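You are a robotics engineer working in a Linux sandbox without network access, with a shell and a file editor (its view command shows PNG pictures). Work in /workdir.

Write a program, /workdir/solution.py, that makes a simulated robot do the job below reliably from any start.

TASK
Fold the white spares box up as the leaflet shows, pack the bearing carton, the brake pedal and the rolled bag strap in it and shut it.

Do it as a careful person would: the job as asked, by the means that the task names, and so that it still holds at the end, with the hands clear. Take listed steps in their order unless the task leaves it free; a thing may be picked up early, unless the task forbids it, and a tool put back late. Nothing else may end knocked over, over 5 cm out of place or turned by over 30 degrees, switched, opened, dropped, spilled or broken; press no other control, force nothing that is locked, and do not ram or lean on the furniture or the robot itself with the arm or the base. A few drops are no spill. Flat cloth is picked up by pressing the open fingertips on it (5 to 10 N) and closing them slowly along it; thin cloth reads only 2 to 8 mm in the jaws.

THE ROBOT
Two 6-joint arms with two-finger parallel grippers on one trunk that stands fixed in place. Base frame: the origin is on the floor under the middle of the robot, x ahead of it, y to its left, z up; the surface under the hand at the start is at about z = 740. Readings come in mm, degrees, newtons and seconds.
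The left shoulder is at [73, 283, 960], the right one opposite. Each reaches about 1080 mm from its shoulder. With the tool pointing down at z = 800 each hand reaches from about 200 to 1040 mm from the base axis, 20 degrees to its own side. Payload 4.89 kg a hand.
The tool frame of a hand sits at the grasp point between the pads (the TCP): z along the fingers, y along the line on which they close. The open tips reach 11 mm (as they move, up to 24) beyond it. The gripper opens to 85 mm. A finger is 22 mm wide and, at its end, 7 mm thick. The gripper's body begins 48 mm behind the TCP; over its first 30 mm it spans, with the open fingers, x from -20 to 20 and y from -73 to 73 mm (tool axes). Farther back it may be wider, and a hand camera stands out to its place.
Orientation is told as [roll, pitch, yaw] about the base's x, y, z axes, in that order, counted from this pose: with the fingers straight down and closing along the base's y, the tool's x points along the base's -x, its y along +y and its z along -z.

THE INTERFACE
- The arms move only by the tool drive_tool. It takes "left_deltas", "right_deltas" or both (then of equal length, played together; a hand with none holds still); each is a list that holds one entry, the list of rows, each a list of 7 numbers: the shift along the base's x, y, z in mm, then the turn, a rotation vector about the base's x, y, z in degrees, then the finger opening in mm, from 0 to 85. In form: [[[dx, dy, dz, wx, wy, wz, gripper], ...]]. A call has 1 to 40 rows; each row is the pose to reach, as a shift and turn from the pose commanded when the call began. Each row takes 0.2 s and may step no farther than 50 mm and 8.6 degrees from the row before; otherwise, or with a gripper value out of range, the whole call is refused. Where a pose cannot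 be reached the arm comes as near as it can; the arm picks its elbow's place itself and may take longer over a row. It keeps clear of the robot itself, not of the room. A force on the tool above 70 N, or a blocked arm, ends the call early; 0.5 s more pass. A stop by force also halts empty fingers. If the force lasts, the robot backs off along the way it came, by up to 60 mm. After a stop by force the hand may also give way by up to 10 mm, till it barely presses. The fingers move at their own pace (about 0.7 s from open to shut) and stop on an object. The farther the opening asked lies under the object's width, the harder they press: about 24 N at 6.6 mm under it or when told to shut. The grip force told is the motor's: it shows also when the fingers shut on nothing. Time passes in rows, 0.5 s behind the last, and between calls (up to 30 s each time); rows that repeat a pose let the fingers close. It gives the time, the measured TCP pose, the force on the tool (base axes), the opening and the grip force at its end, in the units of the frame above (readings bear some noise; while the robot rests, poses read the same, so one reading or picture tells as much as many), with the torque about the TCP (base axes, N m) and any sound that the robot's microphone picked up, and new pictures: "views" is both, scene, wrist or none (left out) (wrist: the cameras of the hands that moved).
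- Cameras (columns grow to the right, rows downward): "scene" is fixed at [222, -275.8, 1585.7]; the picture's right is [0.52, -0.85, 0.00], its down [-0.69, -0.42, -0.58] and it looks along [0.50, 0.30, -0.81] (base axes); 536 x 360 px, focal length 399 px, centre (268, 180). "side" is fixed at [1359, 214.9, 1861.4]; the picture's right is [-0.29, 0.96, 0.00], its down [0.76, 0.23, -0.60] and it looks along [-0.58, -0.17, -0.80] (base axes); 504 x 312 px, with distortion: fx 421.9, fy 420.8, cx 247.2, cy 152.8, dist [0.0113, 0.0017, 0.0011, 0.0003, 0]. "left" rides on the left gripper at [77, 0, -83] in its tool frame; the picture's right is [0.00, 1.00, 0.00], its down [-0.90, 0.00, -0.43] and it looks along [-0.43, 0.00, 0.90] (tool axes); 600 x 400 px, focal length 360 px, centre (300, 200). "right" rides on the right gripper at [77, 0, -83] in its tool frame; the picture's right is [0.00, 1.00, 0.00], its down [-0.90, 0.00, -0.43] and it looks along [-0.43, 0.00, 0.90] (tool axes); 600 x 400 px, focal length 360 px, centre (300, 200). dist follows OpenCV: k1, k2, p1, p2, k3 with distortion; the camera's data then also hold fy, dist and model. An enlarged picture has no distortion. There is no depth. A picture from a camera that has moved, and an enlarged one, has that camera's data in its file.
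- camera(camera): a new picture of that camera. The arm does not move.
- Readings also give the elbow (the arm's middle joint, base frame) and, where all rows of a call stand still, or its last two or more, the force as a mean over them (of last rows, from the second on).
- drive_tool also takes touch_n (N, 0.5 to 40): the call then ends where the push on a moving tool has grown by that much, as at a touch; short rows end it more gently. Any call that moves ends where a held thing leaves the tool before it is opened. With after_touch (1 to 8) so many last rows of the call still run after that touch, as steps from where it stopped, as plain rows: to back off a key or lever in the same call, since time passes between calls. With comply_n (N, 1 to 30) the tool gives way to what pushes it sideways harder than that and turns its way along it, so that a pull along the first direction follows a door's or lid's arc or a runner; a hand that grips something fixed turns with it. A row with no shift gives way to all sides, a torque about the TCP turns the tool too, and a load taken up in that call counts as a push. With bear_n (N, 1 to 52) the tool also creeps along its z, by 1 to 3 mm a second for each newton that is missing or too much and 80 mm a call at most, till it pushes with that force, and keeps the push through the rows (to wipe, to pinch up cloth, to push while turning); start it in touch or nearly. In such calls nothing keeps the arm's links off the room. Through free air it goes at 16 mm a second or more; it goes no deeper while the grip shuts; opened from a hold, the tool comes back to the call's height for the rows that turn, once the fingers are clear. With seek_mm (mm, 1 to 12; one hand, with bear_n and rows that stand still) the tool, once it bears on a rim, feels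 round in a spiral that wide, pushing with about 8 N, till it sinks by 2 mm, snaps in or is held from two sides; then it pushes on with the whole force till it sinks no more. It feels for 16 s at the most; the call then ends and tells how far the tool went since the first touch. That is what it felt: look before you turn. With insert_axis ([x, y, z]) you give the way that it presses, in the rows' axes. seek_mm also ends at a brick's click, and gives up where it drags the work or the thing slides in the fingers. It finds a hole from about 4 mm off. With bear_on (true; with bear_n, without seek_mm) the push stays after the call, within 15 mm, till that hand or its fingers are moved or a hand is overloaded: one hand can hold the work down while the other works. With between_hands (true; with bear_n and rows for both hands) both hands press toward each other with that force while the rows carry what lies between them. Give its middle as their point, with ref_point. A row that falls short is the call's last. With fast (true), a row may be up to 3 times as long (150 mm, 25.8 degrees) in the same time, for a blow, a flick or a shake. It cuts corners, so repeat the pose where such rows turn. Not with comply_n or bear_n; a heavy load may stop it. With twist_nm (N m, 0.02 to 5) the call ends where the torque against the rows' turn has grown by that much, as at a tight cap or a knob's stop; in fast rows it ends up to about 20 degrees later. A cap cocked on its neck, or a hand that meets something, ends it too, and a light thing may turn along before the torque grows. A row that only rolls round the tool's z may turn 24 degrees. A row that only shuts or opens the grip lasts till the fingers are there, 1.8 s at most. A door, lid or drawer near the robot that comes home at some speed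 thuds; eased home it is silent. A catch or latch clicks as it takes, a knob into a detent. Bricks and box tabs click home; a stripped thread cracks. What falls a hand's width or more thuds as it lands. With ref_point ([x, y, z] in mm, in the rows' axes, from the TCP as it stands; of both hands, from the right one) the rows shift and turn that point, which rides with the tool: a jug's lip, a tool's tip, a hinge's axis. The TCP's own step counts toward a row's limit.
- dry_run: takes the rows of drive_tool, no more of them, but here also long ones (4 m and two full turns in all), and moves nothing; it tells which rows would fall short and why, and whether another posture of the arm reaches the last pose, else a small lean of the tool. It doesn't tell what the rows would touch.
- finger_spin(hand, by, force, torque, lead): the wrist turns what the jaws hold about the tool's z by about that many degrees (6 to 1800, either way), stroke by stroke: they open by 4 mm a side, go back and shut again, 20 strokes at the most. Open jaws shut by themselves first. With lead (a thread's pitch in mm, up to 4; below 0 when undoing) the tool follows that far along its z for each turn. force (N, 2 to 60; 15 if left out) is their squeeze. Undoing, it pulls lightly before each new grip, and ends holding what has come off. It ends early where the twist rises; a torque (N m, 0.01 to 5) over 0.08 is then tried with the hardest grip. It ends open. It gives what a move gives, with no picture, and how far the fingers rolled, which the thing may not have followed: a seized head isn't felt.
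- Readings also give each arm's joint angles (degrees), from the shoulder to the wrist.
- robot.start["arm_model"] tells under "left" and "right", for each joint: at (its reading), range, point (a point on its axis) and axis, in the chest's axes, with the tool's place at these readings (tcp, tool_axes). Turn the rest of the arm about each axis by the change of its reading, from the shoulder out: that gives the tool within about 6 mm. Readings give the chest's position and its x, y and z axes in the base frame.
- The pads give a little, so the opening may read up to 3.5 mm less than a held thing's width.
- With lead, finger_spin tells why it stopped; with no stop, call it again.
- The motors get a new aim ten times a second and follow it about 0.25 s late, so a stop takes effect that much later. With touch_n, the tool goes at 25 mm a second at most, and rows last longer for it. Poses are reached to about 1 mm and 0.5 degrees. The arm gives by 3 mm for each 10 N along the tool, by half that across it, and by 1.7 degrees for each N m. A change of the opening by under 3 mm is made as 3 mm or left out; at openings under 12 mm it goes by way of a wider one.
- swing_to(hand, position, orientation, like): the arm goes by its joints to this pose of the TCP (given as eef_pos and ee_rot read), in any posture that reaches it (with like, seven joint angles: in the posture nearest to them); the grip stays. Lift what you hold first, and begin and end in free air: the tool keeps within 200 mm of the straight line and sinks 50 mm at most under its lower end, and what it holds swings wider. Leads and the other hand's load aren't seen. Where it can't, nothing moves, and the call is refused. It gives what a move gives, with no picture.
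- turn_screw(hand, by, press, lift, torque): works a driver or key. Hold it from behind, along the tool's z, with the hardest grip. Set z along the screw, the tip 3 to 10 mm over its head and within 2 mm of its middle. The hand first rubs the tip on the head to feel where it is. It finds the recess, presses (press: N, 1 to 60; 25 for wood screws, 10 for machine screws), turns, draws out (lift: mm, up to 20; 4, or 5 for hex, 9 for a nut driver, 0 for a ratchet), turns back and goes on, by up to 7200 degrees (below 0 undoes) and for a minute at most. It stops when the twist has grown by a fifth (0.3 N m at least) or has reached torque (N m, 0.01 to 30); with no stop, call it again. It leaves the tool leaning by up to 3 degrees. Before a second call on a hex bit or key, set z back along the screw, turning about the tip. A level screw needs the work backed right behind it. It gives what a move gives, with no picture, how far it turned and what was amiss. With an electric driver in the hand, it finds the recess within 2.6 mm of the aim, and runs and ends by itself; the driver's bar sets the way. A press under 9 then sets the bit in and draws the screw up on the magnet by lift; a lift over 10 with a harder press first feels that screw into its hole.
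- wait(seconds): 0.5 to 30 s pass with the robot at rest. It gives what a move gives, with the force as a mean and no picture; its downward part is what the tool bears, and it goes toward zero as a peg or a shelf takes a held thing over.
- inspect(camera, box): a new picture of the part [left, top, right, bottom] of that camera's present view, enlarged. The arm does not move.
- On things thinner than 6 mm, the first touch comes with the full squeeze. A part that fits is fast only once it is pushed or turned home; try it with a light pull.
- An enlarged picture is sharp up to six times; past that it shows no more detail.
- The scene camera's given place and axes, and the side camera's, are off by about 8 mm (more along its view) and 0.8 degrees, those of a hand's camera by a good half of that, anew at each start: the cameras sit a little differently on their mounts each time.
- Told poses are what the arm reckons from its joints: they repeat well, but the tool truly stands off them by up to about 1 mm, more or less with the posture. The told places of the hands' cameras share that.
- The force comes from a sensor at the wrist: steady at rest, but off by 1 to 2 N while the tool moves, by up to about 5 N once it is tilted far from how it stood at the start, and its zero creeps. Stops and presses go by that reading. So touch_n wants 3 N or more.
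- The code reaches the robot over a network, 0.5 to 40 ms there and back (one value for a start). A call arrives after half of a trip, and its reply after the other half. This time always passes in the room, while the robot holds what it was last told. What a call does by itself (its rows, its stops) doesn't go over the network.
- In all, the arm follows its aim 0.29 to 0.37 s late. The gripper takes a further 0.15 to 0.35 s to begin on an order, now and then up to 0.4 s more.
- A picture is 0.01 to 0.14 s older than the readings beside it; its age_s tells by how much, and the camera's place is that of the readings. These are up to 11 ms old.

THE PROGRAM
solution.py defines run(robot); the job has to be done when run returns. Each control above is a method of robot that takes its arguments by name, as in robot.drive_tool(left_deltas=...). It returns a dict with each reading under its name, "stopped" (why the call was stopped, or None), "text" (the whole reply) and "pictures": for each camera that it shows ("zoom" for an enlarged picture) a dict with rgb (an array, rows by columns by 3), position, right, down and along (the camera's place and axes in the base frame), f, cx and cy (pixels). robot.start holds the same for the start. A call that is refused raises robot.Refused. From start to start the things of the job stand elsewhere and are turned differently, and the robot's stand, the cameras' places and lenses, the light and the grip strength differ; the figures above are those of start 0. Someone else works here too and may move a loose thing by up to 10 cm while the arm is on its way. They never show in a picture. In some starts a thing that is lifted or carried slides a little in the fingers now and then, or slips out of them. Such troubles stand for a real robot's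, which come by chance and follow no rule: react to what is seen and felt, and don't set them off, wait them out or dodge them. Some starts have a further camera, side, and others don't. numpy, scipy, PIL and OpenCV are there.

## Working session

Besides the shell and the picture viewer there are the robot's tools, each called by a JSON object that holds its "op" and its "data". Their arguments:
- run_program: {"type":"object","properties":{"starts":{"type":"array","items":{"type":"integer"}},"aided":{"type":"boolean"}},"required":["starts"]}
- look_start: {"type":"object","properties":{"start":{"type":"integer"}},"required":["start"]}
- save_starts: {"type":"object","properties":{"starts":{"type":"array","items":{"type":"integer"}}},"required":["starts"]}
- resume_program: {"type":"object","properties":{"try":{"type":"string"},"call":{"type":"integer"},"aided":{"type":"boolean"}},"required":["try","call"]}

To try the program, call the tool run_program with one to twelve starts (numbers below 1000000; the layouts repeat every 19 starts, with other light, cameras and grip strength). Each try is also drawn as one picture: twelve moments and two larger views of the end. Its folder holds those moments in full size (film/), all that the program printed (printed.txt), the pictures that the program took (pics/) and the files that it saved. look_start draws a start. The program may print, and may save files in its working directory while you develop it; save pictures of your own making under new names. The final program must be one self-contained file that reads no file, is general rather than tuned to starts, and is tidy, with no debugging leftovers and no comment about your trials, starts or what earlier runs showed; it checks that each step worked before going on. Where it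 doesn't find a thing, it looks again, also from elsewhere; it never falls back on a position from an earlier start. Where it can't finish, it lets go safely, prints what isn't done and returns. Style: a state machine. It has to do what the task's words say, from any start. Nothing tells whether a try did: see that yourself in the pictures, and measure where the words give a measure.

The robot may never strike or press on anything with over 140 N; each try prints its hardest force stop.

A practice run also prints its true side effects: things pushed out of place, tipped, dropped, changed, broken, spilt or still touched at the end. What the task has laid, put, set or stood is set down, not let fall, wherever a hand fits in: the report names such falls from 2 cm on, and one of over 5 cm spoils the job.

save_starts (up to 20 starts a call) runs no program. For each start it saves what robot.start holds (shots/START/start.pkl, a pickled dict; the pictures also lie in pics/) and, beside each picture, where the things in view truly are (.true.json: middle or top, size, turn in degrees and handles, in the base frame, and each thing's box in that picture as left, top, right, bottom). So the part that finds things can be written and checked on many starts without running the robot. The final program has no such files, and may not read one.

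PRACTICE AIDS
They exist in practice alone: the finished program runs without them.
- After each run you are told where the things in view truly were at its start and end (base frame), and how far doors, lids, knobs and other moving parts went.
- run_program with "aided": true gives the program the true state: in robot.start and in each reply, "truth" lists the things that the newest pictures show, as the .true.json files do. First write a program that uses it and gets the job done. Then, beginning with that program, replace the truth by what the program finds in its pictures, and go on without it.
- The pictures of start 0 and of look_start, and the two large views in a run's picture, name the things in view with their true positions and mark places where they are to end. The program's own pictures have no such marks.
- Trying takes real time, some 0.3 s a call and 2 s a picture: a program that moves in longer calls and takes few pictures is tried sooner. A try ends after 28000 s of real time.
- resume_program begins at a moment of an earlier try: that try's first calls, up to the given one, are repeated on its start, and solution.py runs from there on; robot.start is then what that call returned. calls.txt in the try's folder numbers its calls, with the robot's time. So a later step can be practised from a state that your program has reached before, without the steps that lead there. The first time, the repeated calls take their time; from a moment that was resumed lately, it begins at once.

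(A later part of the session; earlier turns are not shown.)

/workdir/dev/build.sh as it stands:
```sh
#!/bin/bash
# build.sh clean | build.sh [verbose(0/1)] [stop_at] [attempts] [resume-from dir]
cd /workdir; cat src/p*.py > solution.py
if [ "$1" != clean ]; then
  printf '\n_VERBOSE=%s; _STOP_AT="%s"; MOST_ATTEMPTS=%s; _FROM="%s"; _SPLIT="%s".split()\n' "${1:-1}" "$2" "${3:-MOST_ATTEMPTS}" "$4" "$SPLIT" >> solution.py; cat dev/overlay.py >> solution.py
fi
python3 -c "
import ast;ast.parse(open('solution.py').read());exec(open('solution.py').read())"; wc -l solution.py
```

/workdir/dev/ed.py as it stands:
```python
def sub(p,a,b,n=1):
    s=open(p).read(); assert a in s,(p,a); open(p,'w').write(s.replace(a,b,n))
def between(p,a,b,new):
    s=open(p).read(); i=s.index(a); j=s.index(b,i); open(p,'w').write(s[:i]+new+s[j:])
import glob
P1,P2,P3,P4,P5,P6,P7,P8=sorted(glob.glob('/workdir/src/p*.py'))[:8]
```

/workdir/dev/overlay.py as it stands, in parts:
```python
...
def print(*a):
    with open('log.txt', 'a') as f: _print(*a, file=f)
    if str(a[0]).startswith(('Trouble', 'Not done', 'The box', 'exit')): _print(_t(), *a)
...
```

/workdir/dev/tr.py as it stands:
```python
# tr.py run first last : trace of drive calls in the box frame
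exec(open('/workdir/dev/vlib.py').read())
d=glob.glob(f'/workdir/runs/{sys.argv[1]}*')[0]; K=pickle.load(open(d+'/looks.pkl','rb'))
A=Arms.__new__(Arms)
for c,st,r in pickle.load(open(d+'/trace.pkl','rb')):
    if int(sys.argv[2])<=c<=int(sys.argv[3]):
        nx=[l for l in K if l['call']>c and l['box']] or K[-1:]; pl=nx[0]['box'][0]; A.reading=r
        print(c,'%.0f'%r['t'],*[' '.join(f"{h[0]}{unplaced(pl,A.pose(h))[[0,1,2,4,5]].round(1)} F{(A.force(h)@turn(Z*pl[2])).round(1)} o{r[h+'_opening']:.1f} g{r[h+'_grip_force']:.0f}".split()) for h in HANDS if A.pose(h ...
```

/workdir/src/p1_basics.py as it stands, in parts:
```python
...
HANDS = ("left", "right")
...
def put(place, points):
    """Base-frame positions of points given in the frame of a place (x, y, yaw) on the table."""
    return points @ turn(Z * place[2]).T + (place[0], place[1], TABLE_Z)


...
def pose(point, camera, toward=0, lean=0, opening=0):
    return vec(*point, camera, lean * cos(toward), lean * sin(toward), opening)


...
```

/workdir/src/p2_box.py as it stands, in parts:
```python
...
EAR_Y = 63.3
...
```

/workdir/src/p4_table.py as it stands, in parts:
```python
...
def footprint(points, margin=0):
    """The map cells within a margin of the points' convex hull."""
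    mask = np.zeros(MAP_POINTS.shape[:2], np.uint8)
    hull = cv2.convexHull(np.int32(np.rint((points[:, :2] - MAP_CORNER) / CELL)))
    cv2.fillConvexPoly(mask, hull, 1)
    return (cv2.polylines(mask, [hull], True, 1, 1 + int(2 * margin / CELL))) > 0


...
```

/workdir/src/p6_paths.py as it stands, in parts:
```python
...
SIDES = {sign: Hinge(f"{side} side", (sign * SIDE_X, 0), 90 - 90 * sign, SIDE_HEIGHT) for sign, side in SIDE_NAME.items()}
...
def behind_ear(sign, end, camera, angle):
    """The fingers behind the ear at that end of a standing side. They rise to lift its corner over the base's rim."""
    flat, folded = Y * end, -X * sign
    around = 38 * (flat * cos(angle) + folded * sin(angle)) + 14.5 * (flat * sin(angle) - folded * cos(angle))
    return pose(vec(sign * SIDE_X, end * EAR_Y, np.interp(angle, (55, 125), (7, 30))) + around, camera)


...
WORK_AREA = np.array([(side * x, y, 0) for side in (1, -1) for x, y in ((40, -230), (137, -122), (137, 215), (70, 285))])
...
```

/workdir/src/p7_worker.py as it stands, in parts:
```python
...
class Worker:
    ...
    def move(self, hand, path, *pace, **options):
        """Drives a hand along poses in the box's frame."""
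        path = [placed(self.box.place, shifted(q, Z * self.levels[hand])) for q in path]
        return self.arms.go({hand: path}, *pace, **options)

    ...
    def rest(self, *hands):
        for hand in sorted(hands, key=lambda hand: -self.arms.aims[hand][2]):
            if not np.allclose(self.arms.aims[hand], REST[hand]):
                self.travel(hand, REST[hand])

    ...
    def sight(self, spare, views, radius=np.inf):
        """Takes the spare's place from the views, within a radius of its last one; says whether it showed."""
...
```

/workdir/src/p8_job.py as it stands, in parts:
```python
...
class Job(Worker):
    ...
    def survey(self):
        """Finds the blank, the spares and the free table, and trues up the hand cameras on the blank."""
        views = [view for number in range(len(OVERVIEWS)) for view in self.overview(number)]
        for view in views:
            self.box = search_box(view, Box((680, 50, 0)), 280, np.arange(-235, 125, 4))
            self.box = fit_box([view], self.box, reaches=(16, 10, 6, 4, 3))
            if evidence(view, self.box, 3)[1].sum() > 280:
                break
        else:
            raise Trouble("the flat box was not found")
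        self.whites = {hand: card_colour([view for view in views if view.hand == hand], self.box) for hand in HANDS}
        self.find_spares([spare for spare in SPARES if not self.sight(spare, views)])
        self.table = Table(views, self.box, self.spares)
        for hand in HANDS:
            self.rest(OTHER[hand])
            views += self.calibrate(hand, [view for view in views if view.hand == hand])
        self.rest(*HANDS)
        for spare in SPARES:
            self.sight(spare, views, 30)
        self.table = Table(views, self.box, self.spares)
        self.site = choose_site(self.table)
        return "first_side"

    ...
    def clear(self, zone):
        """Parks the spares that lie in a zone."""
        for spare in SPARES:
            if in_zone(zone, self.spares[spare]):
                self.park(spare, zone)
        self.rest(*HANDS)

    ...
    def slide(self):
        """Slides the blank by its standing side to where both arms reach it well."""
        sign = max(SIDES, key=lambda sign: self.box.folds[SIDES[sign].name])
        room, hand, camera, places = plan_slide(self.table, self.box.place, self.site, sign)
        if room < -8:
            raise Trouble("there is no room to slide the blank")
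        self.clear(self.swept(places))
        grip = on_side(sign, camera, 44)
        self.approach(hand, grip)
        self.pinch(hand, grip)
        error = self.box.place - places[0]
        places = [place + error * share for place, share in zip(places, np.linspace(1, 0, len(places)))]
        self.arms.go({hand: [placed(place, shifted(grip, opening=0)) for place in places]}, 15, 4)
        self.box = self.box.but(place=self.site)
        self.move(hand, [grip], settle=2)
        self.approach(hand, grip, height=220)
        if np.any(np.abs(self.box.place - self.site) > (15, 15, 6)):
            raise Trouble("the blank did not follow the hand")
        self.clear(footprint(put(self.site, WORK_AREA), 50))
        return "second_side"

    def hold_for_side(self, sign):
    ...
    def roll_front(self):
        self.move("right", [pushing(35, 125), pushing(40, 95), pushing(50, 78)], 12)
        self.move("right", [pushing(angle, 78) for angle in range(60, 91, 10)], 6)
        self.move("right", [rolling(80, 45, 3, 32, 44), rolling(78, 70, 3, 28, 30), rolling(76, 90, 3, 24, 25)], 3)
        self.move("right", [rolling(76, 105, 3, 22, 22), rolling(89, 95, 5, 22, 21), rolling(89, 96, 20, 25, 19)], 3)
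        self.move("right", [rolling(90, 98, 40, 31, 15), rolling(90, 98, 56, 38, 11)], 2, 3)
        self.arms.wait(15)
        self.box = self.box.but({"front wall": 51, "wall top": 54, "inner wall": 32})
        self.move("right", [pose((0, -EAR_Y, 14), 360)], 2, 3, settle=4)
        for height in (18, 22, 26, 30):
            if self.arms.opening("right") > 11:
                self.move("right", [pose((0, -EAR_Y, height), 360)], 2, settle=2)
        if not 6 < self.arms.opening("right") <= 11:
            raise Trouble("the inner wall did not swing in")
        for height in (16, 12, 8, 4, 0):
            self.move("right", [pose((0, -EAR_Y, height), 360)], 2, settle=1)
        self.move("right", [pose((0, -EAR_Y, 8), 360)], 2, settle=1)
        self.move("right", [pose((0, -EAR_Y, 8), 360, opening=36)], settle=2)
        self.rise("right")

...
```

```bash
cd /workdir && python3 dev/tr.py 034 142 202 r | cut -c1-120 | awk 'NR<4 || NR>28'; grep -v "loc#" runs/034*/log.txt; python3 dev/tr.py 034 318 350 r
```

```text
142 321  lfe-39 ls94 rfe-38 rs89
145 324 r[129.6 75.6 80.9 -0. 0.3] F[-0.2 -0.3 0.1] o0.0 g19  lfe-39 ls94 rfe-38 rs89
146 325 r[129.7 74.7 7.4 -0.1 0.2] F[ 0. -0.3 0.6] o0.0 g19  lfe-39 ls94 rfe-38 rs89
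172 351 r[63.1 91.8 10.6 -0.1 0.2] F[ 0.1 -0.2 0.2] o0.0 g20  lfe-39 ls94 rs82
173 353 r[63.4 92. 80.2 -0.1 0.1] F[ 0.5 0. -0.5] o0.0 g19  lfe-39 ls94 rs82
174 354 r[130.6 -76.4 79.8 -0.1 -0. ] F[ 0. 0.2 -0.3] o0.0 g20  lfe-39 ls94 rfe-38 rs82
175 356 r[129.8 -76.3 6.4 -0.1 0.2] F[0.6 0.2 0.1] o0.0 g20  lfe-39 ls94 rfe-38 rs82
176 356 r[129.9 -76.3 6.7 -0.1 0.1] F[0.5 0.2 0.1] o0.0 g19  lfe-39 ls94 rfe-38 rs82
177 358 r[126.9 -83.4 7.4 -0.1 0.1] F[ 0.4 0.6 -0.1] o0.0 g20  lfe-39 ls94 rfe-34 rs82
178 359 r[122.6 -90.4 7.5 -0.1 0.1] F[ 0.9 0.2 -0.2] o0.0 g20  lfe-39 ls94 rfe-23 rs82
179 360 r[116.8 -96.1 7.2 -0.1 0.1] F[ 0.9 -0.1 -0.3] o0.0 g20  lfe-39 ls94 rfe-16 rs86
180 361 r[ 110.1 -100.1 7.1 -0.1 0.1] F[0.9 0.4 0.3] o0.0 g20  lfe-39 ls94 rfe-9 rs89
181 362 r[ 102. -103.3 6.8 -0.1 0.1] F[ 1.2 -0.4 0.1] o0.0 g19  lfe-39 ls94 rs90
182 363 r[ 94.5 -104.2 7.5 -0.1 0.1] F[ 1.3 -0.2 0. ] o0.0 g19  lfe-39 ls94 rfe14 rs90
183 364 r[ 85.8 -104.2 6.7 -0.1 0.1] F[ 1.2 -0.1 0.5] o0.0 g19  lfe-39 ls94 rfe26 rs90
184 365 r[ 78.4 -102.4 7.5 -0.1 0.1] F[ 1.8 -0.6 -0.4] o0.0 g20  lfe-39 ls94 rfe37 rs92
185 366 r[ 71.1 -98.8 7.1 -0.1 0.1] F[ 0.9 -1.5 -0.5] o0.0 g19  lfe-39 ls94 rfe51 rs92
186 367 r[ 64.6 -94.6 9.7 -0.1 0.1] F[ 2.3 -1.5 -0.3] o0.0 g19  lfe-39 ls94 rfe62 rs92
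187 368 r[ 59.1 -88. 13.4 -0.1 0.1] F[ 0.6 -0.9 0.1] o0.0 g20  lfe-39 ls94 rfe74 rs92
188 369 r[ 54.7 -81.3 17.2 -0.1 0.2] F[ 0.7 -1.3 -0.3] o0.0 g20  lfe-39 ls94 rfe85 rs91
189 370 r[ 52. -73.9 20.8 -0.1 0.1] F[ 0.9 -1.3 -0.5] o0.0 g20  lfe-39 ls94 rfe96 rs91
190 371 r[ 51.2 -65.1 25. -0.1 0.1] F[ 0.4 -0.9 -0.4] o0.0 g20  lfe-39 ls94 rfe110 rs90
191 372 r[ 51.3 -57.7 28.6 -0.1 0.2] F[ 0.1 -1.1 -0.3] o0.0 g19  lfe-39 ls94 rfe120 rs88
192 373 r[ 53.9 -49.2 30.2 -0.1 0.2] F[ 0. -1. -0.3] o0.0 g19  lfe-39 ls94 rfe132 rs87
193 374 r[ 57.1 -41.6 30.1 -0.1 0.1] F[-0.2 -0.8 -0.1] o0.0 g19  lfe-39 ls94 rfe141 rs86
194 375 r[ 62.4 -35.8 30.7 -0.1 0.2] F[-0.8 -1.3 -0.2] o0.0 g20  lfe-39 ls94 rfe151 rs85
195 376 r[ 62.4 -35.8 30.7 -0.1 0.1] F[-0.6 -1.3 0. ] o0.0 g19  lfe-39 ls94 rfe151 rs85
196 377 r[ 56.1 -44.2 29.9 -0.1 0.1] F[ 0.3 -0.2 -0.4] o0.0 g19  lfe-39 ls94 rfe137 rs84
197 378 r[ 52.3 -54. 30.3 -0.1 0.1] F[ 0.4 0.1 -0.2] o0.0 g20  lfe-39 ls94 rfe123 rs83
198 378 r[ 51.1 -64.9 25.7 -0.1 0.1] F[ 0.2 0.1 -0.1] o0.0 g19  lfe-39 ls94 rfe109 rs83
199 379 r[ 52.9 -74.7 20.7 -0.1 0.1] F[ 0.2 -0.2 0. ] o0.0 g20  lfe-39 ls94 rfe94 rs83
200 380 r[ 57. -84.6 15.8 -0.1 0.1] F[0.7 0.3 0. ] o0.0 g19  lfe-39 ls94 rfe81 rs83
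201 381 r[ 63.7 -93.3 10.6 -0.1 0.1] F[ 0.3 0.2 -0.1] o0.0 g19  lfe-39 ls94 rfe81 rs83
202 382 r[ 63.7 -93.4 80.6 -0.1 0.1] F[ 0.3 -0.2 -0.5] o0.0 g19  lfe-39 ls94 rfe81 rs83
resumed /workdir/runs/033_start0/states.pkl ears
[141 317] hold l F[ 0.6  1.8 38.9] at[0.2 0.2 0.8]
[213 402] hold r F[ 0.8  1.4 40.3] at[ 0.6 -0.1  0.8]
[280 478] ===== ears -> front cpu4
[291 499] hold l F[ 2.   2.  40.9] at[ 0.6 -0.7  0.8]
[300 512] lift_edge r wall top True level -0.7
[308 525] hold l F[ 2.6 -1.1 30.7] at[-0.  -0.3  1. ]
[342 602] roll_front 
[349 616] ===== front -> gather cpu1
exit 
318 552 r[ -0. -151.6 46.1 -0.3 -49.8] F[-0.1 -1.6 1.3] o39.2 g0  fw49 iw3 lfe81 ls83 rfe81 rs83 wt24
319 554 r[ -0.7 -129.1 44.2 -0.3 -49.9] F[-0.4 -1.5 1.6] o39.2 g0  fw49 iw3 lfe81 ls83 rfe81 rs83 wt24
320 555 r[ 0.3 -119. 51.9 -0.3 -49.9] F[-0.3 -1.7 0.8] o39.2 g0  fw52 iw3 lfe82 ls83 rfe82 rs83 wt24
321 557 r[ -0.8 -106.4 58. -0.3 -49.8] F[-0.4 -1.9 0.7] o39.2 g0  fw62 iw3 lfe84 ls83 rfe84 rs83 wt24
322 558 r[ -0.5 -93.3 61.7 -0.2 -49.9] F[-0.1 -1.9 0.5] o39.2 g0  fw70 iw3 lfe86 ls83 rfe86 rs83 wt25
323 559 r[ -0.3 -79.7 62.2 -0.2 -49.8] F[-0.4 -2.7 0.8] o39.2 g0  fw79 iw3 lfe88 ls83 rfe88 rs83 wt27
324 561 r[ -0.2 -64.7 59.5 -0.2 -54.4] F[-0.2 -2.9 1.8] o39.2 g0  fw86 iw5 lfe89 ls83 rfe89 rs83 wt30
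325 562 r[ -0.4 -60.4 46.8 0.1 -51. ] F[-0.1 -2.4 6.1] o43.3 g2  fw91 iw8 lfe94 ls83 rfe94 rs83 wt40
326 564 r[ -0.6 -61.1 40.6 -0.1 -47.2] F[ 0.4 -0.9 9.6] o40.3 g4  fw91 iw10 lfe96 ls84 rfe96 rs84 wt54
327 565 r[ -0.7 -61.1 35.8 0. -43.6] F[ 0.9 -0.4 8.5] o34.4 g4  fw88 iw11 lfe95 ls87 rfe95 rs87 wt80
328 567 r[ -1. -54.5 32.6 -0.1 -36.7] F[ 0.2 -2.1 5.1] o38.1 g1  fw91 iw9 lfe93 ls89 rfe93 rs89 wt87
329 568 r[ -0.2 -53.8 29.2 0. -28.2] F[ 0.6 -0.8 5.4] o35.5 g1  fw91 iw12 lfe92 ls90 rfe92 rs90 wt97
330 570 r[ -0. -53.3 21. -0.3 -13.7] F[-0.5 0.6 5.8] o31.4 g2  fw91 iw35 lfe90 ls90 rfe91 rs90 wt98
331 571 r[ -0.4 -55.6 13.5 -0.3 0.2] F[0.7 2.6 4.1] o27.4 g1  fw90 iw53 lfe90 ls90 rfe90 rs90 wt98
333 589 r[ -0.5 -60.5 13.9 -0.2 -0.9] F[ 0.8 11.9 -0.1] o18.5 g16  fw88 iw82 lfe90 ls90 rfe90 rs90 wt83
334 591 r[ -0.6 -64.8 15.1 -0.2 -0. ] F[ 1.9 0.9 -5.1] o9.2 g22  fw90 iw109 lfe90 ls90 rfe90 rs90 wt71
335 592 r[ -0.5 -64.8 15.1 -0.3 -0. ] F[ 1.1 -2.8 -1.8] o9.2 g22  fw90 iw109 lfe90 ls90 rfe90 rs90 wt71
336 594 r[ -0.6 -64.7 15. -0.3 0.1] F[ 1.1 -5.3 7.6] o9.2 g22  fw90 iw109 lfe90 ls90 rfe90 rs90 wt72
337 595 r[ -0.6 -64.6 14.8 -0.3 0.1] F[ 1.1 -8.1 16.9] o9.2 g23  fw90 iw107 lfe90 ls90 rfe90 rs90 wt74
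338 596 r[ -0.7 -64.5 12.7 -0.3 0.1] F[ 1.3 -9.8 24.5] o9.2 g23  fw90 iw100 lfe90 ls90 rfe90 rs90 wt80
339 597 r[ -0.7 -64.6 9.4 -0.4 -0.1] F[ 1.3 -7.2 24.6] o9.2 g22  fw90 iw100 lfe90 ls90 rfe90 rs90 wt81
340 599 r[ -0.8 -64.6 9.3 -0.3 -0. ] F[-1.6 -4. 6. ] o9.2 g23  fw90 iw100 lfe90 ls90 rfe90 rs90 wt81
341 601 r[ -1. -64.4 8.9 -0.3 -0.2] F[ 0.7 0.3 -0.1] o36.3 g0  fw89 iw98 lfe90 ls90 rfe90 rs90 wt81
342 602 r[ -0.6 -64.8 79.1 -0.3 -0.2] F[ 0.6 -0.3 -0.9] o36.3 g0  fw89 iw98 lfe90 ls90 rfe90 rs90 wt81
343 608 r[ -0.4 -64.3 78.6 -0.3 -0.2] F[ 0.6 -0.5 -0.5] o36.3 g0  fw89 iw98 lfe90 ls90 rfe90 rs90 wt81
344 609 r[ -0.5 -63.2 52.4 0.2 -0.2] F[ 0.3 -0.2 -0.1] o0.0 g17  fw89 iw98 lfe90 ls90 rfe90 rs90 wt81
345 612 r[ -0.5 -62. 47.1 0. -0.4] F[ 0. -4.4 25.7] o0.0 g14  fw91 iw88 lfe90 ls90 rfe90 rs90 wt91
346 614  fw89 iw88 lfe90 ls90 rfe90 rs90 wt91
```

```bash
cd /workdir && cat > tmp/e.py <<'E'
exec(open('/workdir/dev/ed.py').read())
sub(P6,"np.interp(angle, (55, 125), (7, 30))","np.interp(angle, (55, 108, 150), (7, 21, 7))")
sub(P8,'''        for height in (16, 12, 8, 4, 0):
            self.move("right", [pose((0, -EAR_Y, height), 360)], 2, settle=1)
        self.move("right", [pose((0, -EAR_Y, 8), 360)], 2, settle=1)
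        self.move("right", [pose((0, -EAR_Y, 8), 360, opening=36)], settle=2)
''','''        self.move("right", [pose((0, -EAR_Y, 0), 360)], 1.5, settle=2)
        self.move("right", [pose((0, -EAR_Y, 10), 360)], 3)
        self.move("right", [pose((0, -EAR_Y, 10), 360, opening=36)], settle=2)
''')
sub(P8,'''        if np.any(np.abs(self.box.place - self.site) > (15, 15, 6)):
            raise''','''        if not self.at_site():
            raise''')
sub(P8,'''        self.clear(footprint(put(self.site, WORK_AREA), 50))
        return "second_side"
''','''        self.clear(footprint(put(self.site, self.work_area), 50))
        return "second_side"

    def at_site(self):
        return np.all(np.abs(self.box.place - self.site) < (20, 20, 6))
''')
sub(P8,'''                self.sight(spare, views)
            self.rest(*HANDS)
''','''                self.sight(spare, views)
            self.rest(*HANDS)
            if self.box.lying == "base" and min(self.box.folds[side.name] for side in SIDES.values()) > 70 and not self.at_site():
                self.slide()
''')
E
python3 tmp/e.py; dev/build.sh 1 "" 3
```

```text
1739 solution.py
```

{"op": "run_program", "data": {"starts": [2,5,13,4], "aided": true}}

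```text
start 2: the program ran to its end; ended at 458 s after 212 calls; force stops 0; side effects: spares is still touched; picture: runs/035_start2/film.png
truly, at the start (base frame, mm): white spares box middle [805.0, -86.0, 742.0], turned 10.0 degrees; bearing carton middle [666.0, -287.0, 749.0], turned 99.0 degrees; white spares box inside top [804.0, -84.0, 743.0], turned 10.0 degrees; brake pedal middle [589.0, -80.0, 748.0], turned 30.0 degrees; rolled bag strap middle [998.0, 41.0, 749.0], turned -83.0 degrees; white spares box left lid wing middle [672.0, 70.0, 742.0], turned to 0.0 degrees (shut 90.0, open 0.0); white spares box left back ear middle [677.0, -18.0, 742.0], turned to 0.0 degrees (shut 90.0, open 0.0); white spares box lid flap middle [761.0, 163.0, 742.0], turned to -0.0 degrees (shut 90.0, open 0.0); white spares box lid middle [775.0, 85.0, 742.0], turned to 0.1 degrees (shut 90.0, open 0.0); white spares box left front ear middle [708.0, -196.0, 742.0], turned to -0.0 degrees (shut 90.0, open 0.0); white spares box back wall middle [789.0, 2.0, 742.0], turned to -0.0 degrees (shut 90.0, open 0.0); white spares box left side middle [692.0, -106.0, 742.0], turned to -0.0 degrees (shut 90.0, open 0.0); white spares box inner wall middle [829.0, -224.0, 742.0], turned to 0.0 degrees (shut 90.0, open 0.0); white spares box right lid wing middle [876.0, 105.0, 742.0], turned to 0.0 degrees (shut 90.0, open 0.0); white spares box wall top middle [825.0, -199.0, 742.0], turned to 0.0 degrees (shut 90.0, open 0.0); white spares box front wall middle [820.0, -174.0, 742.0], turned to -0.1 degrees (shut 90.0, open 0.0)
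truly, at the end (base frame, mm): white spares box middle [558.0, -77.0, 741.0], turned -55.0 degrees; bearing carton middle [976.0, 130.0, 749.0], turned 125.0 degrees; white spares box inside top [560.0, -76.0, 743.0], turned -55.0 degrees; brake pedal middle [735.0, -354.0, 748.0], turned 36.0 degrees; rolled bag strap middle [998.0, 41.0, 749.0], turned -83.0 degrees; white spares box back wall middle [632.0, -26.0, 741.0], turned to 0.2 degrees (shut 90.0, open 0.0); white spares box right back ear middle [653.0, -94.0, 765.0], turned to 78.5 degrees (shut 90.0, open 0.0); white spares box left back ear middle [575.0, 18.0, 766.0], turned to 79.7 degrees (shut 90.0, open 0.0); white spares box right side middle [611.0, -153.0, 764.0], turned to 86.1 degrees (shut 90.0, open 0.0); white spares box left side middle [505.0, -1.0, 764.0], turned to 85.7 degrees (shut 90.0, open 0.0); white spares box inner wall middle [444.0, -156.0, 752.0], turned to -0.1 degrees (shut 90.0, open 0.0); white spares box lid middle [701.0, 22.0, 742.0], turned to 0.0 degrees (shut 90.0, open 0.0); white spares box right front ear middle [539.0, -170.0, 766.0], turned to 77.4 degrees (shut 90.0, open 0.0); white spares box left front ear middle [465.0, -63.0, 766.0], turned to 79.0 degrees (shut 90.0, open 0.0); white spares box front wall middle [485.0, -128.0, 742.0], turned to 0.6 degrees (shut 90.0, open 0.0); white spares box wall top middle [464.0, -143.0, 743.0], turned to 19.4 degrees (shut 90.0, open 0.0)
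truly, parts that move: white spares box left lid wing turns from 90 (shut) to 0 (open) degrees: 0 at the start, 0 to 0 on the way, 0 at the end; white spares box left back ear turns from 90 (shut) to 0 (open) degrees: 0 at the start, -63.7 to 153.9 on the way, 79.7 at the end; white spares box lid flap turns from 90 (shut) to 0 (open) degrees: -0 at the start, -0 to -0 on the way, -0 at the end; white spares box lid turns from 90 (shut) to 0 (open) degrees: 0.1 at the start, -0.2 to 0.1 on the way, 0 at the end; white spares box left front ear turns from 90 (shut) to 0 (open) degrees: -0 at the start, -63.7 to 153 on the way, 79 at the end; white spares box back wall turns from 90 (shut) to 0 (open) degrees: -0 at the start, -0.9 to 0.2 on the way, 0.2 at the end; white spares box left side turns from 90 (shut) to 0 (open) degrees: -0 at the start, -0 to 156 on the way, 85.7 at the end; white spares box inner wall turns from 90 (shut) to 0 (open) degrees: 0 at the start, -0.1 to 14.9 on the way, -0.1 at the end
[208 454] Trouble while folding the front wall: an arm fell short of its pose.
[210 456] Trouble while folding the front wall: an arm fell short of its pose.
[211 457] Trouble while folding the front wall: an arm fell short of its pose.
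[212 458] Trouble while letting go: an arm fell short of its pose.
[212 458] Not done: folding the front wall and all that follows.

start 5: the program ran to its end; ended at 693 s after 310 calls; force stops 0; side effects: none; picture: runs/035_start5/film.png
truly, at the start (base frame, mm): white spares box middle [597.0, 135.0, 742.0], turned -41.0 degrees; bearing carton middle [718.0, -36.0, 749.0], turned 81.0 degrees; white spares box inside top [598.0, 136.0, 743.0], turned -41.0 degrees; brake pedal middle [602.0, -117.0, 748.0], turned 123.0 degrees; rolled bag strap middle [786.0, 32.0, 749.0], turned -47.0 degrees; white spares box left lid wing middle [635.0, 335.0, 742.0], turned to 0.0 degrees (shut 90.0, open 0.0); white spares box lid flap middle [763.0, 325.0, 742.0], turned to -0.0 degrees (shut 90.0, open 0.0); white spares box left back ear middle [569.0, 276.0, 742.0], turned to 0.0 degrees (shut 90.0, open 0.0); white spares box right front ear middle [622.0, -9.0, 742.0], turned to -0.0 degrees (shut 90.0, open 0.0); white spares box lid middle [711.0, 265.0, 742.0], turned to 0.1 degrees (shut 90.0, open 0.0); white spares box back wall middle [655.0, 202.0, 742.0], turned to -0.0 degrees (shut 90.0, open 0.0); box leaflet middle [899.0, -93.0, 873.0], turned -142.0 degrees; white spares box inner wall middle [504.0, 29.0, 742.0], turned to 0.0 degrees (shut 90.0, open 0.0); white spares box wall top middle [521.0, 48.0, 742.0], turned to 0.0 degrees (shut 90.0, open 0.0); white spares box left side middle [511.0, 210.0, 742.0], turned to -0.0 degrees (shut 90.0, open 0.0); white spares box right side middle [683.0, 59.0, 742.0], turned to -0.0 degrees (shut 90.0, open 0.0)
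truly, at the end (base frame, mm): white spares box middle [537.0, 139.0, 741.0], turned -55.0 degrees; bearing carton middle [718.0, -36.0, 749.0], turned 81.0 degrees; white spares box inside top [539.0, 140.0, 743.0], turned -55.0 degrees; brake pedal middle [616.0, -200.0, 748.0], turned 120.0 degrees; rolled bag strap middle [786.0, 32.0, 749.0], turned -47.0 degrees; white spares box left back ear middle [555.0, 233.0, 764.0], turned to 79.3 degrees (shut 90.0, open 0.0); white spares box back wall middle [610.0, 191.0, 742.0], turned to 0.0 degrees (shut 90.0, open 0.0); white spares box right back ear middle [631.0, 124.0, 764.0], turned to 79.9 degrees (shut 90.0, open 0.0); white spares box left side middle [485.0, 214.0, 764.0], turned to 89.3 degrees (shut 90.0, open 0.0); white spares box right side middle [590.0, 64.0, 764.0], turned to 89.8 degrees (shut 90.0, open 0.0); white spares box lid middle [679.0, 239.0, 742.0], turned to -0.0 degrees (shut 90.0, open 0.0); white spares box left front ear middle [447.0, 153.0, 764.0], turned to 84.9 degrees (shut 90.0, open 0.0); white spares box right front ear middle [520.0, 50.0, 764.0], turned to 85.6 degrees (shut 90.0, open 0.0); white spares box inner wall middle [459.0, 84.0, 793.0], turned to 57.2 degrees (shut 90.0, open 0.0); white spares box front wall middle [468.0, 91.0, 755.0], turned to 35.9 degrees (shut 90.0, open 0.0); white spares box wall top middle [452.0, 79.0, 771.0], turned to 25.5 degrees (shut 90.0, open 0.0)
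truly, parts that move: white spares box left lid wing turns from 90 (shut) to 0 (open) degrees: 0 at the start, 0 to 0.1 on the way, 0.1 at the end; white spares box lid flap turns from 90 (shut) to 0 (open) degrees: -0 at the start, -0 to -0 on the way, -0 at the end; white spares box left back ear turns from 90 (shut) to 0 (open) degrees: 0 at the start, -68.5 to 154.5 on the way, 79.3 at the end; white spares box right front ear turns from 90 (shut) to 0 (open) degrees: -0 at the start, -65.1 to 153.8 on the way, 85.6 at the end; white spares box lid turns from 90 (shut) to 0 (open) degrees: 0.1 at the start, -0.1 to 0.3 on the way, -0 at the end; white spares box back wall turns from 90 (shut) to 0 (open) degrees: -0 at the start, -0.8 to 0.2 on the way, 0 at the end; white spares box inner wall turns from 90 (shut) to 0 (open) degrees: 0 at the start, -0.1 to 122 on the way, 57.2 at the end; white spares box wall top turns from 90 (shut) to 0 (open) degrees: 0 at the start, -0.1 to 59.6 on the way, 25.5 at the end
[49 81] Trouble while folding the sides: the brake pedal is not in the fingers.
[222 513] Trouble while folding the front wall: the tabs did not stay in their slots.
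[268 616] Trouble while folding the front wall: the box is not as expected.
[308 689] Trouble while folding the front wall: the box is not as expected.
[310 693] Not done: folding the front wall and all that follows.

start 13: the program ran to its end; ended at 520 s after 232 calls; force stops 0; side effects: spares is still touched; picture: runs/035_start13/film.png
truly, at the start (base frame, mm): white spares box middle [696.0, 3.0, 741.0], turned -168.0 degrees; bearing carton middle [657.0, -181.0, 752.0], turned -138.0 degrees; white spares box inside top [697.0, 2.0, 743.0], turned -168.0 degrees; brake pedal middle [568.0, -145.0, 748.0], turned -93.0 degrees; rolled bag strap middle [1020.0, -20.0, 749.0], turned 166.0 degrees; white spares box lid flap middle [749.0, -244.0, 741.0], turned to 0.0 degrees (shut 90.0, open 0.0); white spares box right lid wing middle [631.0, -190.0, 741.0], turned to 0.0 degrees (shut 90.0, open 0.0); white spares box lid middle [732.0, -166.0, 741.0], turned to 0.0 degrees (shut 90.0, open 0.0); white spares box right back ear middle [603.0, -107.0, 741.0], turned to 0.0 degrees (shut 90.0, open 0.0); white spares box left lid wing middle [834.0, -147.0, 741.0], turned to 0.0 degrees (shut 90.0, open 0.0); white spares box inner wall middle [667.0, 141.0, 741.0], turned to -0.0 degrees (shut 90.0, open 0.0); white spares box back wall middle [715.0, -84.0, 741.0], turned to -0.0 degrees (shut 90.0, open 0.0); white spares box wall top middle [672.0, 116.0, 741.0], turned to -0.0 degrees (shut 90.0, open 0.0); white spares box front wall middle [678.0, 91.0, 741.0], turned to -0.0 degrees (shut 90.0, open 0.0); white spares box left front ear middle [789.0, 117.0, 742.0], turned to -0.0 degrees (shut 90.0, open 0.0);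 white spares box right front ear middle [566.0, 70.0, 741.0], turned to 0.0 degrees (shut 90.0, open 0.0)
truly, at the end (base frame, mm): white spares box middle [573.0, -49.0, 741.0], turned -55.0 degrees; bearing carton middle [953.0, -135.0, 749.0], turned -55.0 degrees; white spares box inside top [575.0, -48.0, 743.0], turned -55.0 degrees; brake pedal middle [797.0, -340.0, 748.0], turned -145.0 degrees; rolled bag strap middle [1020.0, -20.0, 749.0], turned 166.0 degrees; white spares box back wall middle [646.0, 2.0, 741.0], turned to 0.2 degrees (shut 90.0, open 0.0); white spares box right back ear middle [668.0, -67.0, 766.0], turned to 79.6 degrees (shut 90.0, open 0.0); white spares box left back ear middle [590.0, 47.0, 767.0], turned to 78.8 degrees (shut 90.0, open 0.0); white spares box inner wall middle [486.0, -109.0, 802.0], turned to 13.4 degrees (shut 90.0, open 0.0); white spares box right side middle [627.0, -126.0, 764.0], turned to 83.6 degrees (shut 90.0, open 0.0); white spares box left side middle [520.0, 28.0, 764.0], turned to 83.4 degrees (shut 90.0, open 0.0); white spares box wall top middle [492.0, -105.0, 777.0], turned to 16.6 degrees (shut 90.0, open 0.0); white spares box front wall middle [506.0, -96.0, 758.0], turned to 46.7 degrees (shut 90.0, open 0.0); white spares box right front ear middle [555.0, -142.0, 767.0], turned to 81.0 degrees (shut 90.0, open 0.0); white spares box left front ear middle [480.0, -33.0, 767.0], turned to 80.8 degrees (shut 90.0, open 0.0); white spares box lid middle [716.0, 50.0, 742.0], turned to -0.0 degrees (shut 90.0, open 0.0)
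truly, parts that move: white spares box lid flap turns from 90 (shut) to 0 (open) degrees: 0 at the start, 0 to 0 on the way, 0 at the end; white spares box right lid wing turns from 90 (shut) to 0 (open) degrees: 0 at the start, 0 to 0 on the way, 0 at the end; white spares box lid turns from 90 (shut) to 0 (open) degrees: 0 at the start, -0.1 to 0.1 on the way, -0 at the end; white spares box right back ear turns from 90 (shut) to 0 (open) degrees: 0 at the start, -68.3 to 154.1 on the way, 79.6 at the end; white spares box left lid wing turns from 90 (shut) to 0 (open) degrees: 0 at the start, 0 to 0.2 on the way, 0.1 at the end; white spares box inner wall turns from 90 (shut) to 0 (open) degrees: -0 at the start, -1.8 to 32.6 on the way, 13.4 at the end; white spares box back wall turns from 90 (shut) to 0 (open) degrees: -0 at the start, -0.6 to 0.2 on the way, 0.2 at the end; white spares box wall top turns from 90 (shut) to 0 (open) degrees: -0 at the start, -0.6 to 34.8 on the way, 16.6 at the end
[228 516] Trouble while folding the front wall: an arm fell short of its pose.
[230 518] Trouble while folding the front wall: an arm fell short of its pose.
[231 519] Trouble while folding the front wall: an arm fell short of its pose.
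[232 520] Trouble while letting go: an arm fell short of its pose.
[232 520] Not done: folding the front wall and all that follows.

start 4: the program ran to its end; ended at 1046 s after 454 calls; force stops 0; side effects: none; picture: runs/035_start4/film.png
truly, at the start (base frame, mm): white spares box middle [716.0, 69.0, 742.0], turned 5.0 degrees; bearing carton middle [489.0, -149.0, 749.0], turned -165.0 degrees; white spares box inside top [716.0, 71.0, 743.0], turned 5.0 degrees; brake pedal middle [477.0, 72.0, 748.0], turned 86.0 degrees; rolled bag strap middle [936.0, 68.0, 749.0], turned -122.0 degrees; white spares box left front ear middle [611.0, -32.0, 742.0], turned to -0.0 degrees (shut 90.0, open 0.0); white spares box inner wall middle [729.0, -71.0, 742.0], turned to 0.0 degrees (shut 90.0, open 0.0); white spares box lid flap middle [694.0, 321.0, 742.0], turned to -0.0 degrees (shut 90.0, open 0.0); white spares box wall top middle [726.0, -45.0, 742.0], turned to 0.0 degrees (shut 90.0, open 0.0); white spares box left side middle [603.0, 59.0, 742.0], turned to -0.0 degrees (shut 90.0, open 0.0); white spares box front wall middle [724.0, -19.0, 742.0], turned to -0.1 degrees (shut 90.0, open 0.0); white spares box left lid wing middle [597.0, 236.0, 742.0], turned to 0.0 degrees (shut 90.0, open 0.0); white spares box lid middle [701.0, 242.0, 742.0], turned to 0.1 degrees (shut 90.0, open 0.0); white spares box left back ear middle [595.0, 148.0, 742.0], turned to 0.0 degrees (shut 90.0, open 0.0); white spares box right lid wing middle [804.0, 254.0, 742.0], turned to 0.0 degrees (shut 90.0, open 0.0); white spares box back wall middle [708.0, 158.0, 742.0], turned to -0.0 degrees (shut 90.0, open 0.0)
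truly, at the end (base frame, mm): white spares box middle [561.0, -1.0, 741.0], turned -55.0 degrees; bearing carton middle [596.0, -38.0, 752.0], turned 35.0 degrees; white spares box inside top [563.0, 0.0, 743.0], turned -55.0 degrees; brake pedal middle [568.0, 3.0, 751.0], turned 35.0 degrees; rolled bag strap middle [538.0, 45.0, 752.0], turned -118.0 degrees; white spares box right front ear middle [546.0, -89.0, 764.0], turned to 89.6 degrees (shut 90.0, open 0.0); white spares box left lid wing middle [517.0, 71.0, 770.0], turned to 98.3 degrees (shut 90.0, open 0.0); white spares box left side middle [509.0, 74.0, 764.0], turned to 90.2 degrees (shut 90.0, open 0.0); white spares box left back ear middle [576.0, 90.0, 764.0], turned to 89.4 degrees (shut 90.0, open 0.0); white spares box wall top middle [509.0, -37.0, 787.0], turned to 86.3 degrees (shut 90.0, open 0.0); white spares box front wall middle [507.0, -39.0, 764.0], turned to 89.3 degrees (shut 90.0, open 0.0); white spares box right side middle [614.0, -76.0, 764.0], turned to 89.1 degrees (shut 90.0, open 0.0); white spares box inner wall middle [512.0, -35.0, 765.0], turned to 92.8 degrees (shut 90.0, open 0.0); white spares box lid flap middle [516.0, -32.0, 769.0], turned to 86.8 degrees (shut 90.0, open 0.0); white spares box right lid wing middle [613.0, -67.0, 770.0], turned to 99.1 degrees (shut 90.0, open 0.0); white spares box left front ear middle [473.0, 15.0, 764.0], turned to 89.6 degrees (shut 90.0, open 0.0)
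truly, parts that move: white spares box left front ear turns from 90 (shut) to 0 (open) degrees: -0 at the start, -69.8 to 152.8 on the way, 89.6 at the end; white spares box inner wall turns from 90 (shut) to 0 (open) degrees: 0 at the start, 0 to 108.5 on the way, 92.8 at the end; white spares box lid flap turns from 90 (shut) to 0 (open) degrees: -0 at the start, -0 to 100.8 on the way, 86.8 at the end; white spares box wall top turns from 90 (shut) to 0 (open) degrees: 0 at the start, -0.1 to 97.9 on the way, 86.3 at the end; white spares box left side turns from 90 (shut) to 0 (open) degrees: -0 at the start, -0 to 157.9 on the way, 90.2 at the end; white spares box front wall turns from 90 (shut) to 0 (open) degrees: -0.1 at the start, -0.1 to 90.6 on the way, 89.3 at the end; white spares box left lid wing turns from 90 (shut) to 0 (open) degrees: 0 at the start, 0 to 165.1 on the way, 98.3 at the end; white spares box lid turns from 90 (shut) to 0 (open) degrees: 0.1 at the start, -0.1 to 92.7 on the way, 92.7 at the end
[49 79] Trouble while folding the sides: the brake pedal is not in the fingers.
[396 923] Trouble while packing the spares: the rolled bag strap is not where it was set down.
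[454 1046] The box is folded, packed and shut.
```

```bash
cd /workdir; for s in 2 13; do head -1 runs/035_start$s/log.txt | cut -c1-110; grep -B3 -m2 ">>" runs/035_start$s/log.txt | cut -c1-200; python3 - <<E
import pickle
T=pickle.load(open('/workdir/runs/035_start$s/trace.pkl','rb'))
for c,st,r in T:
    if 'out of reach' in r['text']:
        print(c,[l for l in r['text'].split('\n') if 'reach' in l]); print(r['right_eef_pos'],r['right_ee_rot'],r['right_joint angles'],r['right_elbow'],r['left_eef_pos'],r['left_elbow']); break
E
done; python3 dev/tr.py 035_start5 184 222 r; sed -n 2,8p runs/035_start5/log.txt | cut -c1-150
```

```text
box [803.1 -84.1   9.9] | true d[ 1.5 -2.2] yaw+0.1  site [560. -80. -55.] mounts [-1.6  2.  -1.5 -0.1 -0.5 -0
[200 442] loc#35 l s0.98 [ 0.9 -2.  -0.3]  | true d[-1.2  0.9] yaw+0.2 lbe80 lfe79 ls86 rbe78 rfe77 rs86 wt19
[204 449] hold l F[-0.8 -0.2 29.2] at[0.5 0.2 0.4]
[207 452] loc#36 r s0.83 [-1.   2.9 -0.2]  | true d[1.7 0.1] yaw+0.5 lbe80 lfe79 ls86 rbe78 rfe77 rs86 wt19
[208 454] >> right hand out of reach, approached as far as the arm can: row 6 (row 6: the arm would meet the robot's body; short by 5.0 mm and 2.0 degrees)
Trouble while folding the front wall: an arm fell short of its pose.
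[210 456] >> right hand out of reach, approached as far as the arm can: row 1 (row 1: the arm would meet the robot's body; short by 11.0 mm and 0.0 degrees)
208 ["right hand out of reach, approached as far as the arm can: row 6 (row 6: the arm would meet the robot's body; short by 5.0 mm and 2.0 degrees)"]
[398.0, -185.3, 863.6] [-36.5, 0.0, 124.4] [4.8, 6.3, 0.0, 158.8, 197.8, 72.9, -114.5] [106.0, -409.1, 1381.9] [596.2, -52.3, 768.1] [354.0, 289.9, 1237.8]
box [ 695.    3. -168.] | true d[-1.   0.2] yaw-0.0  site [580. -50. -55.] mounts [ 1.7  0.9 -5.4  0.2  0.2 -0
[215 482] loc#37 l s0.98 [-0.5  1.7 -0.2]  | true d[-0.3  0.4] yaw+0.2 iw11 lbe79 lfe79 ls86 rbe80 rfe78 rs87 wt10
[219 490] hold l F[-1.4  0.  31.8] at[ 0.1 -0.8  0.7]
[222 492] loc#38 r s0.87 [-1.1 -0.5 -0.3]  | true d[-0.1  1.6] yaw+0.6 lbe79 lfe79 ls86 rbe80 rfe78 rs87 wt10
[228 516] >> right hand out of reach, approached as far as the arm can: row 5 (row 5: the arm would meet the robot's body; short by 6.0 mm and 1.0 degrees)
[228 516] roll_front TROUBLE
Trouble while folding the front wall: an arm fell short of its pose.
[230 518] >> right hand out of reach, approached as far as the arm can: row 1 (row 1: the arm would meet the robot's body; short by 9.0 mm and 0.0 degrees)
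228 ["right hand out of reach, approached as far as the arm can: row 5 (row 5: the arm would meet the robot's body; short by 6.0 mm and 1.0 degrees)"]
[410.4, -160.2, 817.6] [-49.5, -0.1, 124.5] [5.9, 44.3, 0.0, 158.6, 248.7, 68.6, -109.4] [355.0, -383.0, 1264.0] [610.2, -23.5, 768.4] [358.1, 304.0, 1240.0]
184 415 r[ -0.2 -176.2 5.6 -0.2 0. ] F[-1.2 -0.1 0.5] o0.0 g30  lfe79 ls86 rfe80 rs86
185 416 r[ 0.2 -176.1 -0.1 -0.2 0. ] F[ 2.8 -2.1 7.4] o0.0 g30  lfe79 ls86 rfe80 rs86
186 418 r[ -0.3 -166.8 0.2 -0.1 0.5] F[ 0.8 -8.5 7.8] o0.0 g30  lfe79 ls86 rfe80 rs86
187 418 r[ -0.2 -166.1 -0.1 -0.1 0.9] F[ 0.6 -15. 8.7] o0.0 g30  lfe79 ls86 rfe80 rs86
188 422 r[ -0.3 -140.1 39.6 -0.1 -19.8] F[-0.9 -7. 9. ] o0.0 g30  iw44 lfe79 ls86 rfe80 rs86 wt20
189 423 r[ 0.1 -142.2 47.4 0. -20. ] F[-0.1 1.3 0.9] o0.0 g30  iw18 lfe79 ls86 rfe80 rs86 wt5
190 426  iw18 lfe79 ls86 rfe80 rs86 wt5
191 428  iw18 lfe79 ls86 rfe80 rs86 wt5
194 430  lfe79 ls86 rfe80 rs86 wt5
195 434 stopped in row 14 (left hand): lfe79 ls86 rfe80 rs86 wt5
196 435  lfe79 ls86 rfe80 rs86 wt5
197 436  lfe79 ls86 rfe80 rs86 wt5
198 438  lfe79 ls86 rfe80 rs86 wt5
201 441 r[ 0.3 -185.6 89.4 0.2 -44.9] F[-0.6 2.8 3.6] o36.5 g0  iw18 lfe79 ls86 rfe80 rs86 wt5
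202 444 r[ 0.2 -139.4 16.5 0.2 -44.9] F[-0.2 1.8 3. ] o36.5 g0  iw18 lfe79 ls86 rfe80 rs86 wt5
203 452 r[ -0.3 -26. 73.3 -0.1 -21.3] F[-0.4 0.3 5.5] o36.8 g0  fw88 iw40 lfe89 ls84 rfe89 rs84 wt19
205 460 r[ 0.6 -142. 101.4 0.2 -44.9] F[-0.7 3.3 2.7] o36.5 g0  fw50 iw21 lfe82 ls84 rfe82 rs84 wt8
206 463 r[ 0.1 -128.4 44. 0.1 -49.9] F[0.1 1.7 3.7] o40.5 g0  fw50 iw21 lfe82 ls84 rfe82 rs84 wt8
207 466 r[ -0.1 -79.3 62. 0.1 -49.9] F[-0.7 1.1 3.6] o40.5 g0  fw80 iw21 lfe88 ls84 rfe88 rs84 wt9
208 470 r[ -0.3 -59.8 41.2 0.2 -47.2] F[-2.3 3.3 10.9] o39.5 g4  fw86 iw57 lfe89 ls84 rfe89 rs84 wt25
209 472 r[ -0.1 -52.8 28.3 -0. -28.4] F[-2.1 2.4 6.1] o36.0 g2  fw91 iw94 lfe92 ls84 rfe92 rs84 wt26
210 475 r[ -0.1 -54.2 19.4 0. 0. ] F[ 0.1 0.2 16.1] o27.2 g6  fw90 iw112 lfe91 ls85 rfe91 rs85 wt35
212 493 r[ -0.2 -63.2 11.6 -0.1 0.2] F[-1.3 4.7 -2.4] o9.2 g30  fw91 iw122 lfe90 ls88 rfe90 rs88 wt57
213 496 r[ -0.1 -63.1 11.4 -0.1 -0. ] F[ 1.4 -6.1 28.3] o9.2 g30  fw91 iw120 lfe90 ls88 rfe90 rs88 wt59
214 497 r[ -0.2 -63.1 11.4 -0.1 0.1] F[-0.2 1.1 6.1] o9.2 g29  fw91 iw120 lfe90 ls88 rfe90 rs88 wt60
215 499 r[ -0.4 -63. 11.9 -0.1 -0. ] F[-0.5 1.6 2.4] o36.5 g1  fw88 iw109 lfe89 ls88 rfe89 rs88 wt49
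216 501 r[ 0.2 -64.2 78.4 -0.1 0.1] F[-1. 0.2 -0.8] o36.0 g0  fw52 iw71 lfe86 ls88 rfe86 rs88 wt32
217 506 r[ -0.1 -64. 78.6 -0.1 0.1] F[-0.8 0.4 -0.5] o36.0 g0  fw52 iw71 lfe86 ls88 rfe86 rs88 wt32
218 508 r[ 0.1 -62.1 52.9 -0.1 0.1] F[-0.9 0.6 1.3] o0.0 g30  fw51 iw82 lfe86 ls88 rfe86 rs88 wt35
219 510 r[ 0.2 -60.9 47.3 -0.1 -0.5] F[ 0.1 0.1 23.6] o0.0 g28  fw52 iw88 lfe88 ls90 rfe88 rs90 wt36
220 512  fw50 iw71 lfe88 ls90 rfe88 rs90 wt32
[43 67] ===== survey -> first_side cpu8
[49 81] take l brake pedal [ 602. -117.  743.  122.    0.    0.] -> [ 592. -124.  743.   35.] now [ 602.3 -116.7  -58. ] TROUBLE
Trouble while folding the sides: the brake pedal is not in the fingers.
[64 104] ===== recover -> None cpu1
[67 113] loc#19 r s1.00 [ 1.2 -1.   0.1]  | true d[-1.1  0.4] yaw+0.1 
[71 120] hold r F[ 0.8  2.4 33.9] at[ 0.5 -0.1  0.4]
[74 126] loc#20 l s1.00 [-0.8  0.8 -0.1] ls-4 | true d[0.1 0.3] yaw+0.2 
```

```bash
cd /workdir && python3 dev/maps.py 0 2 4 5 13 1
```

```text
(no output)
```

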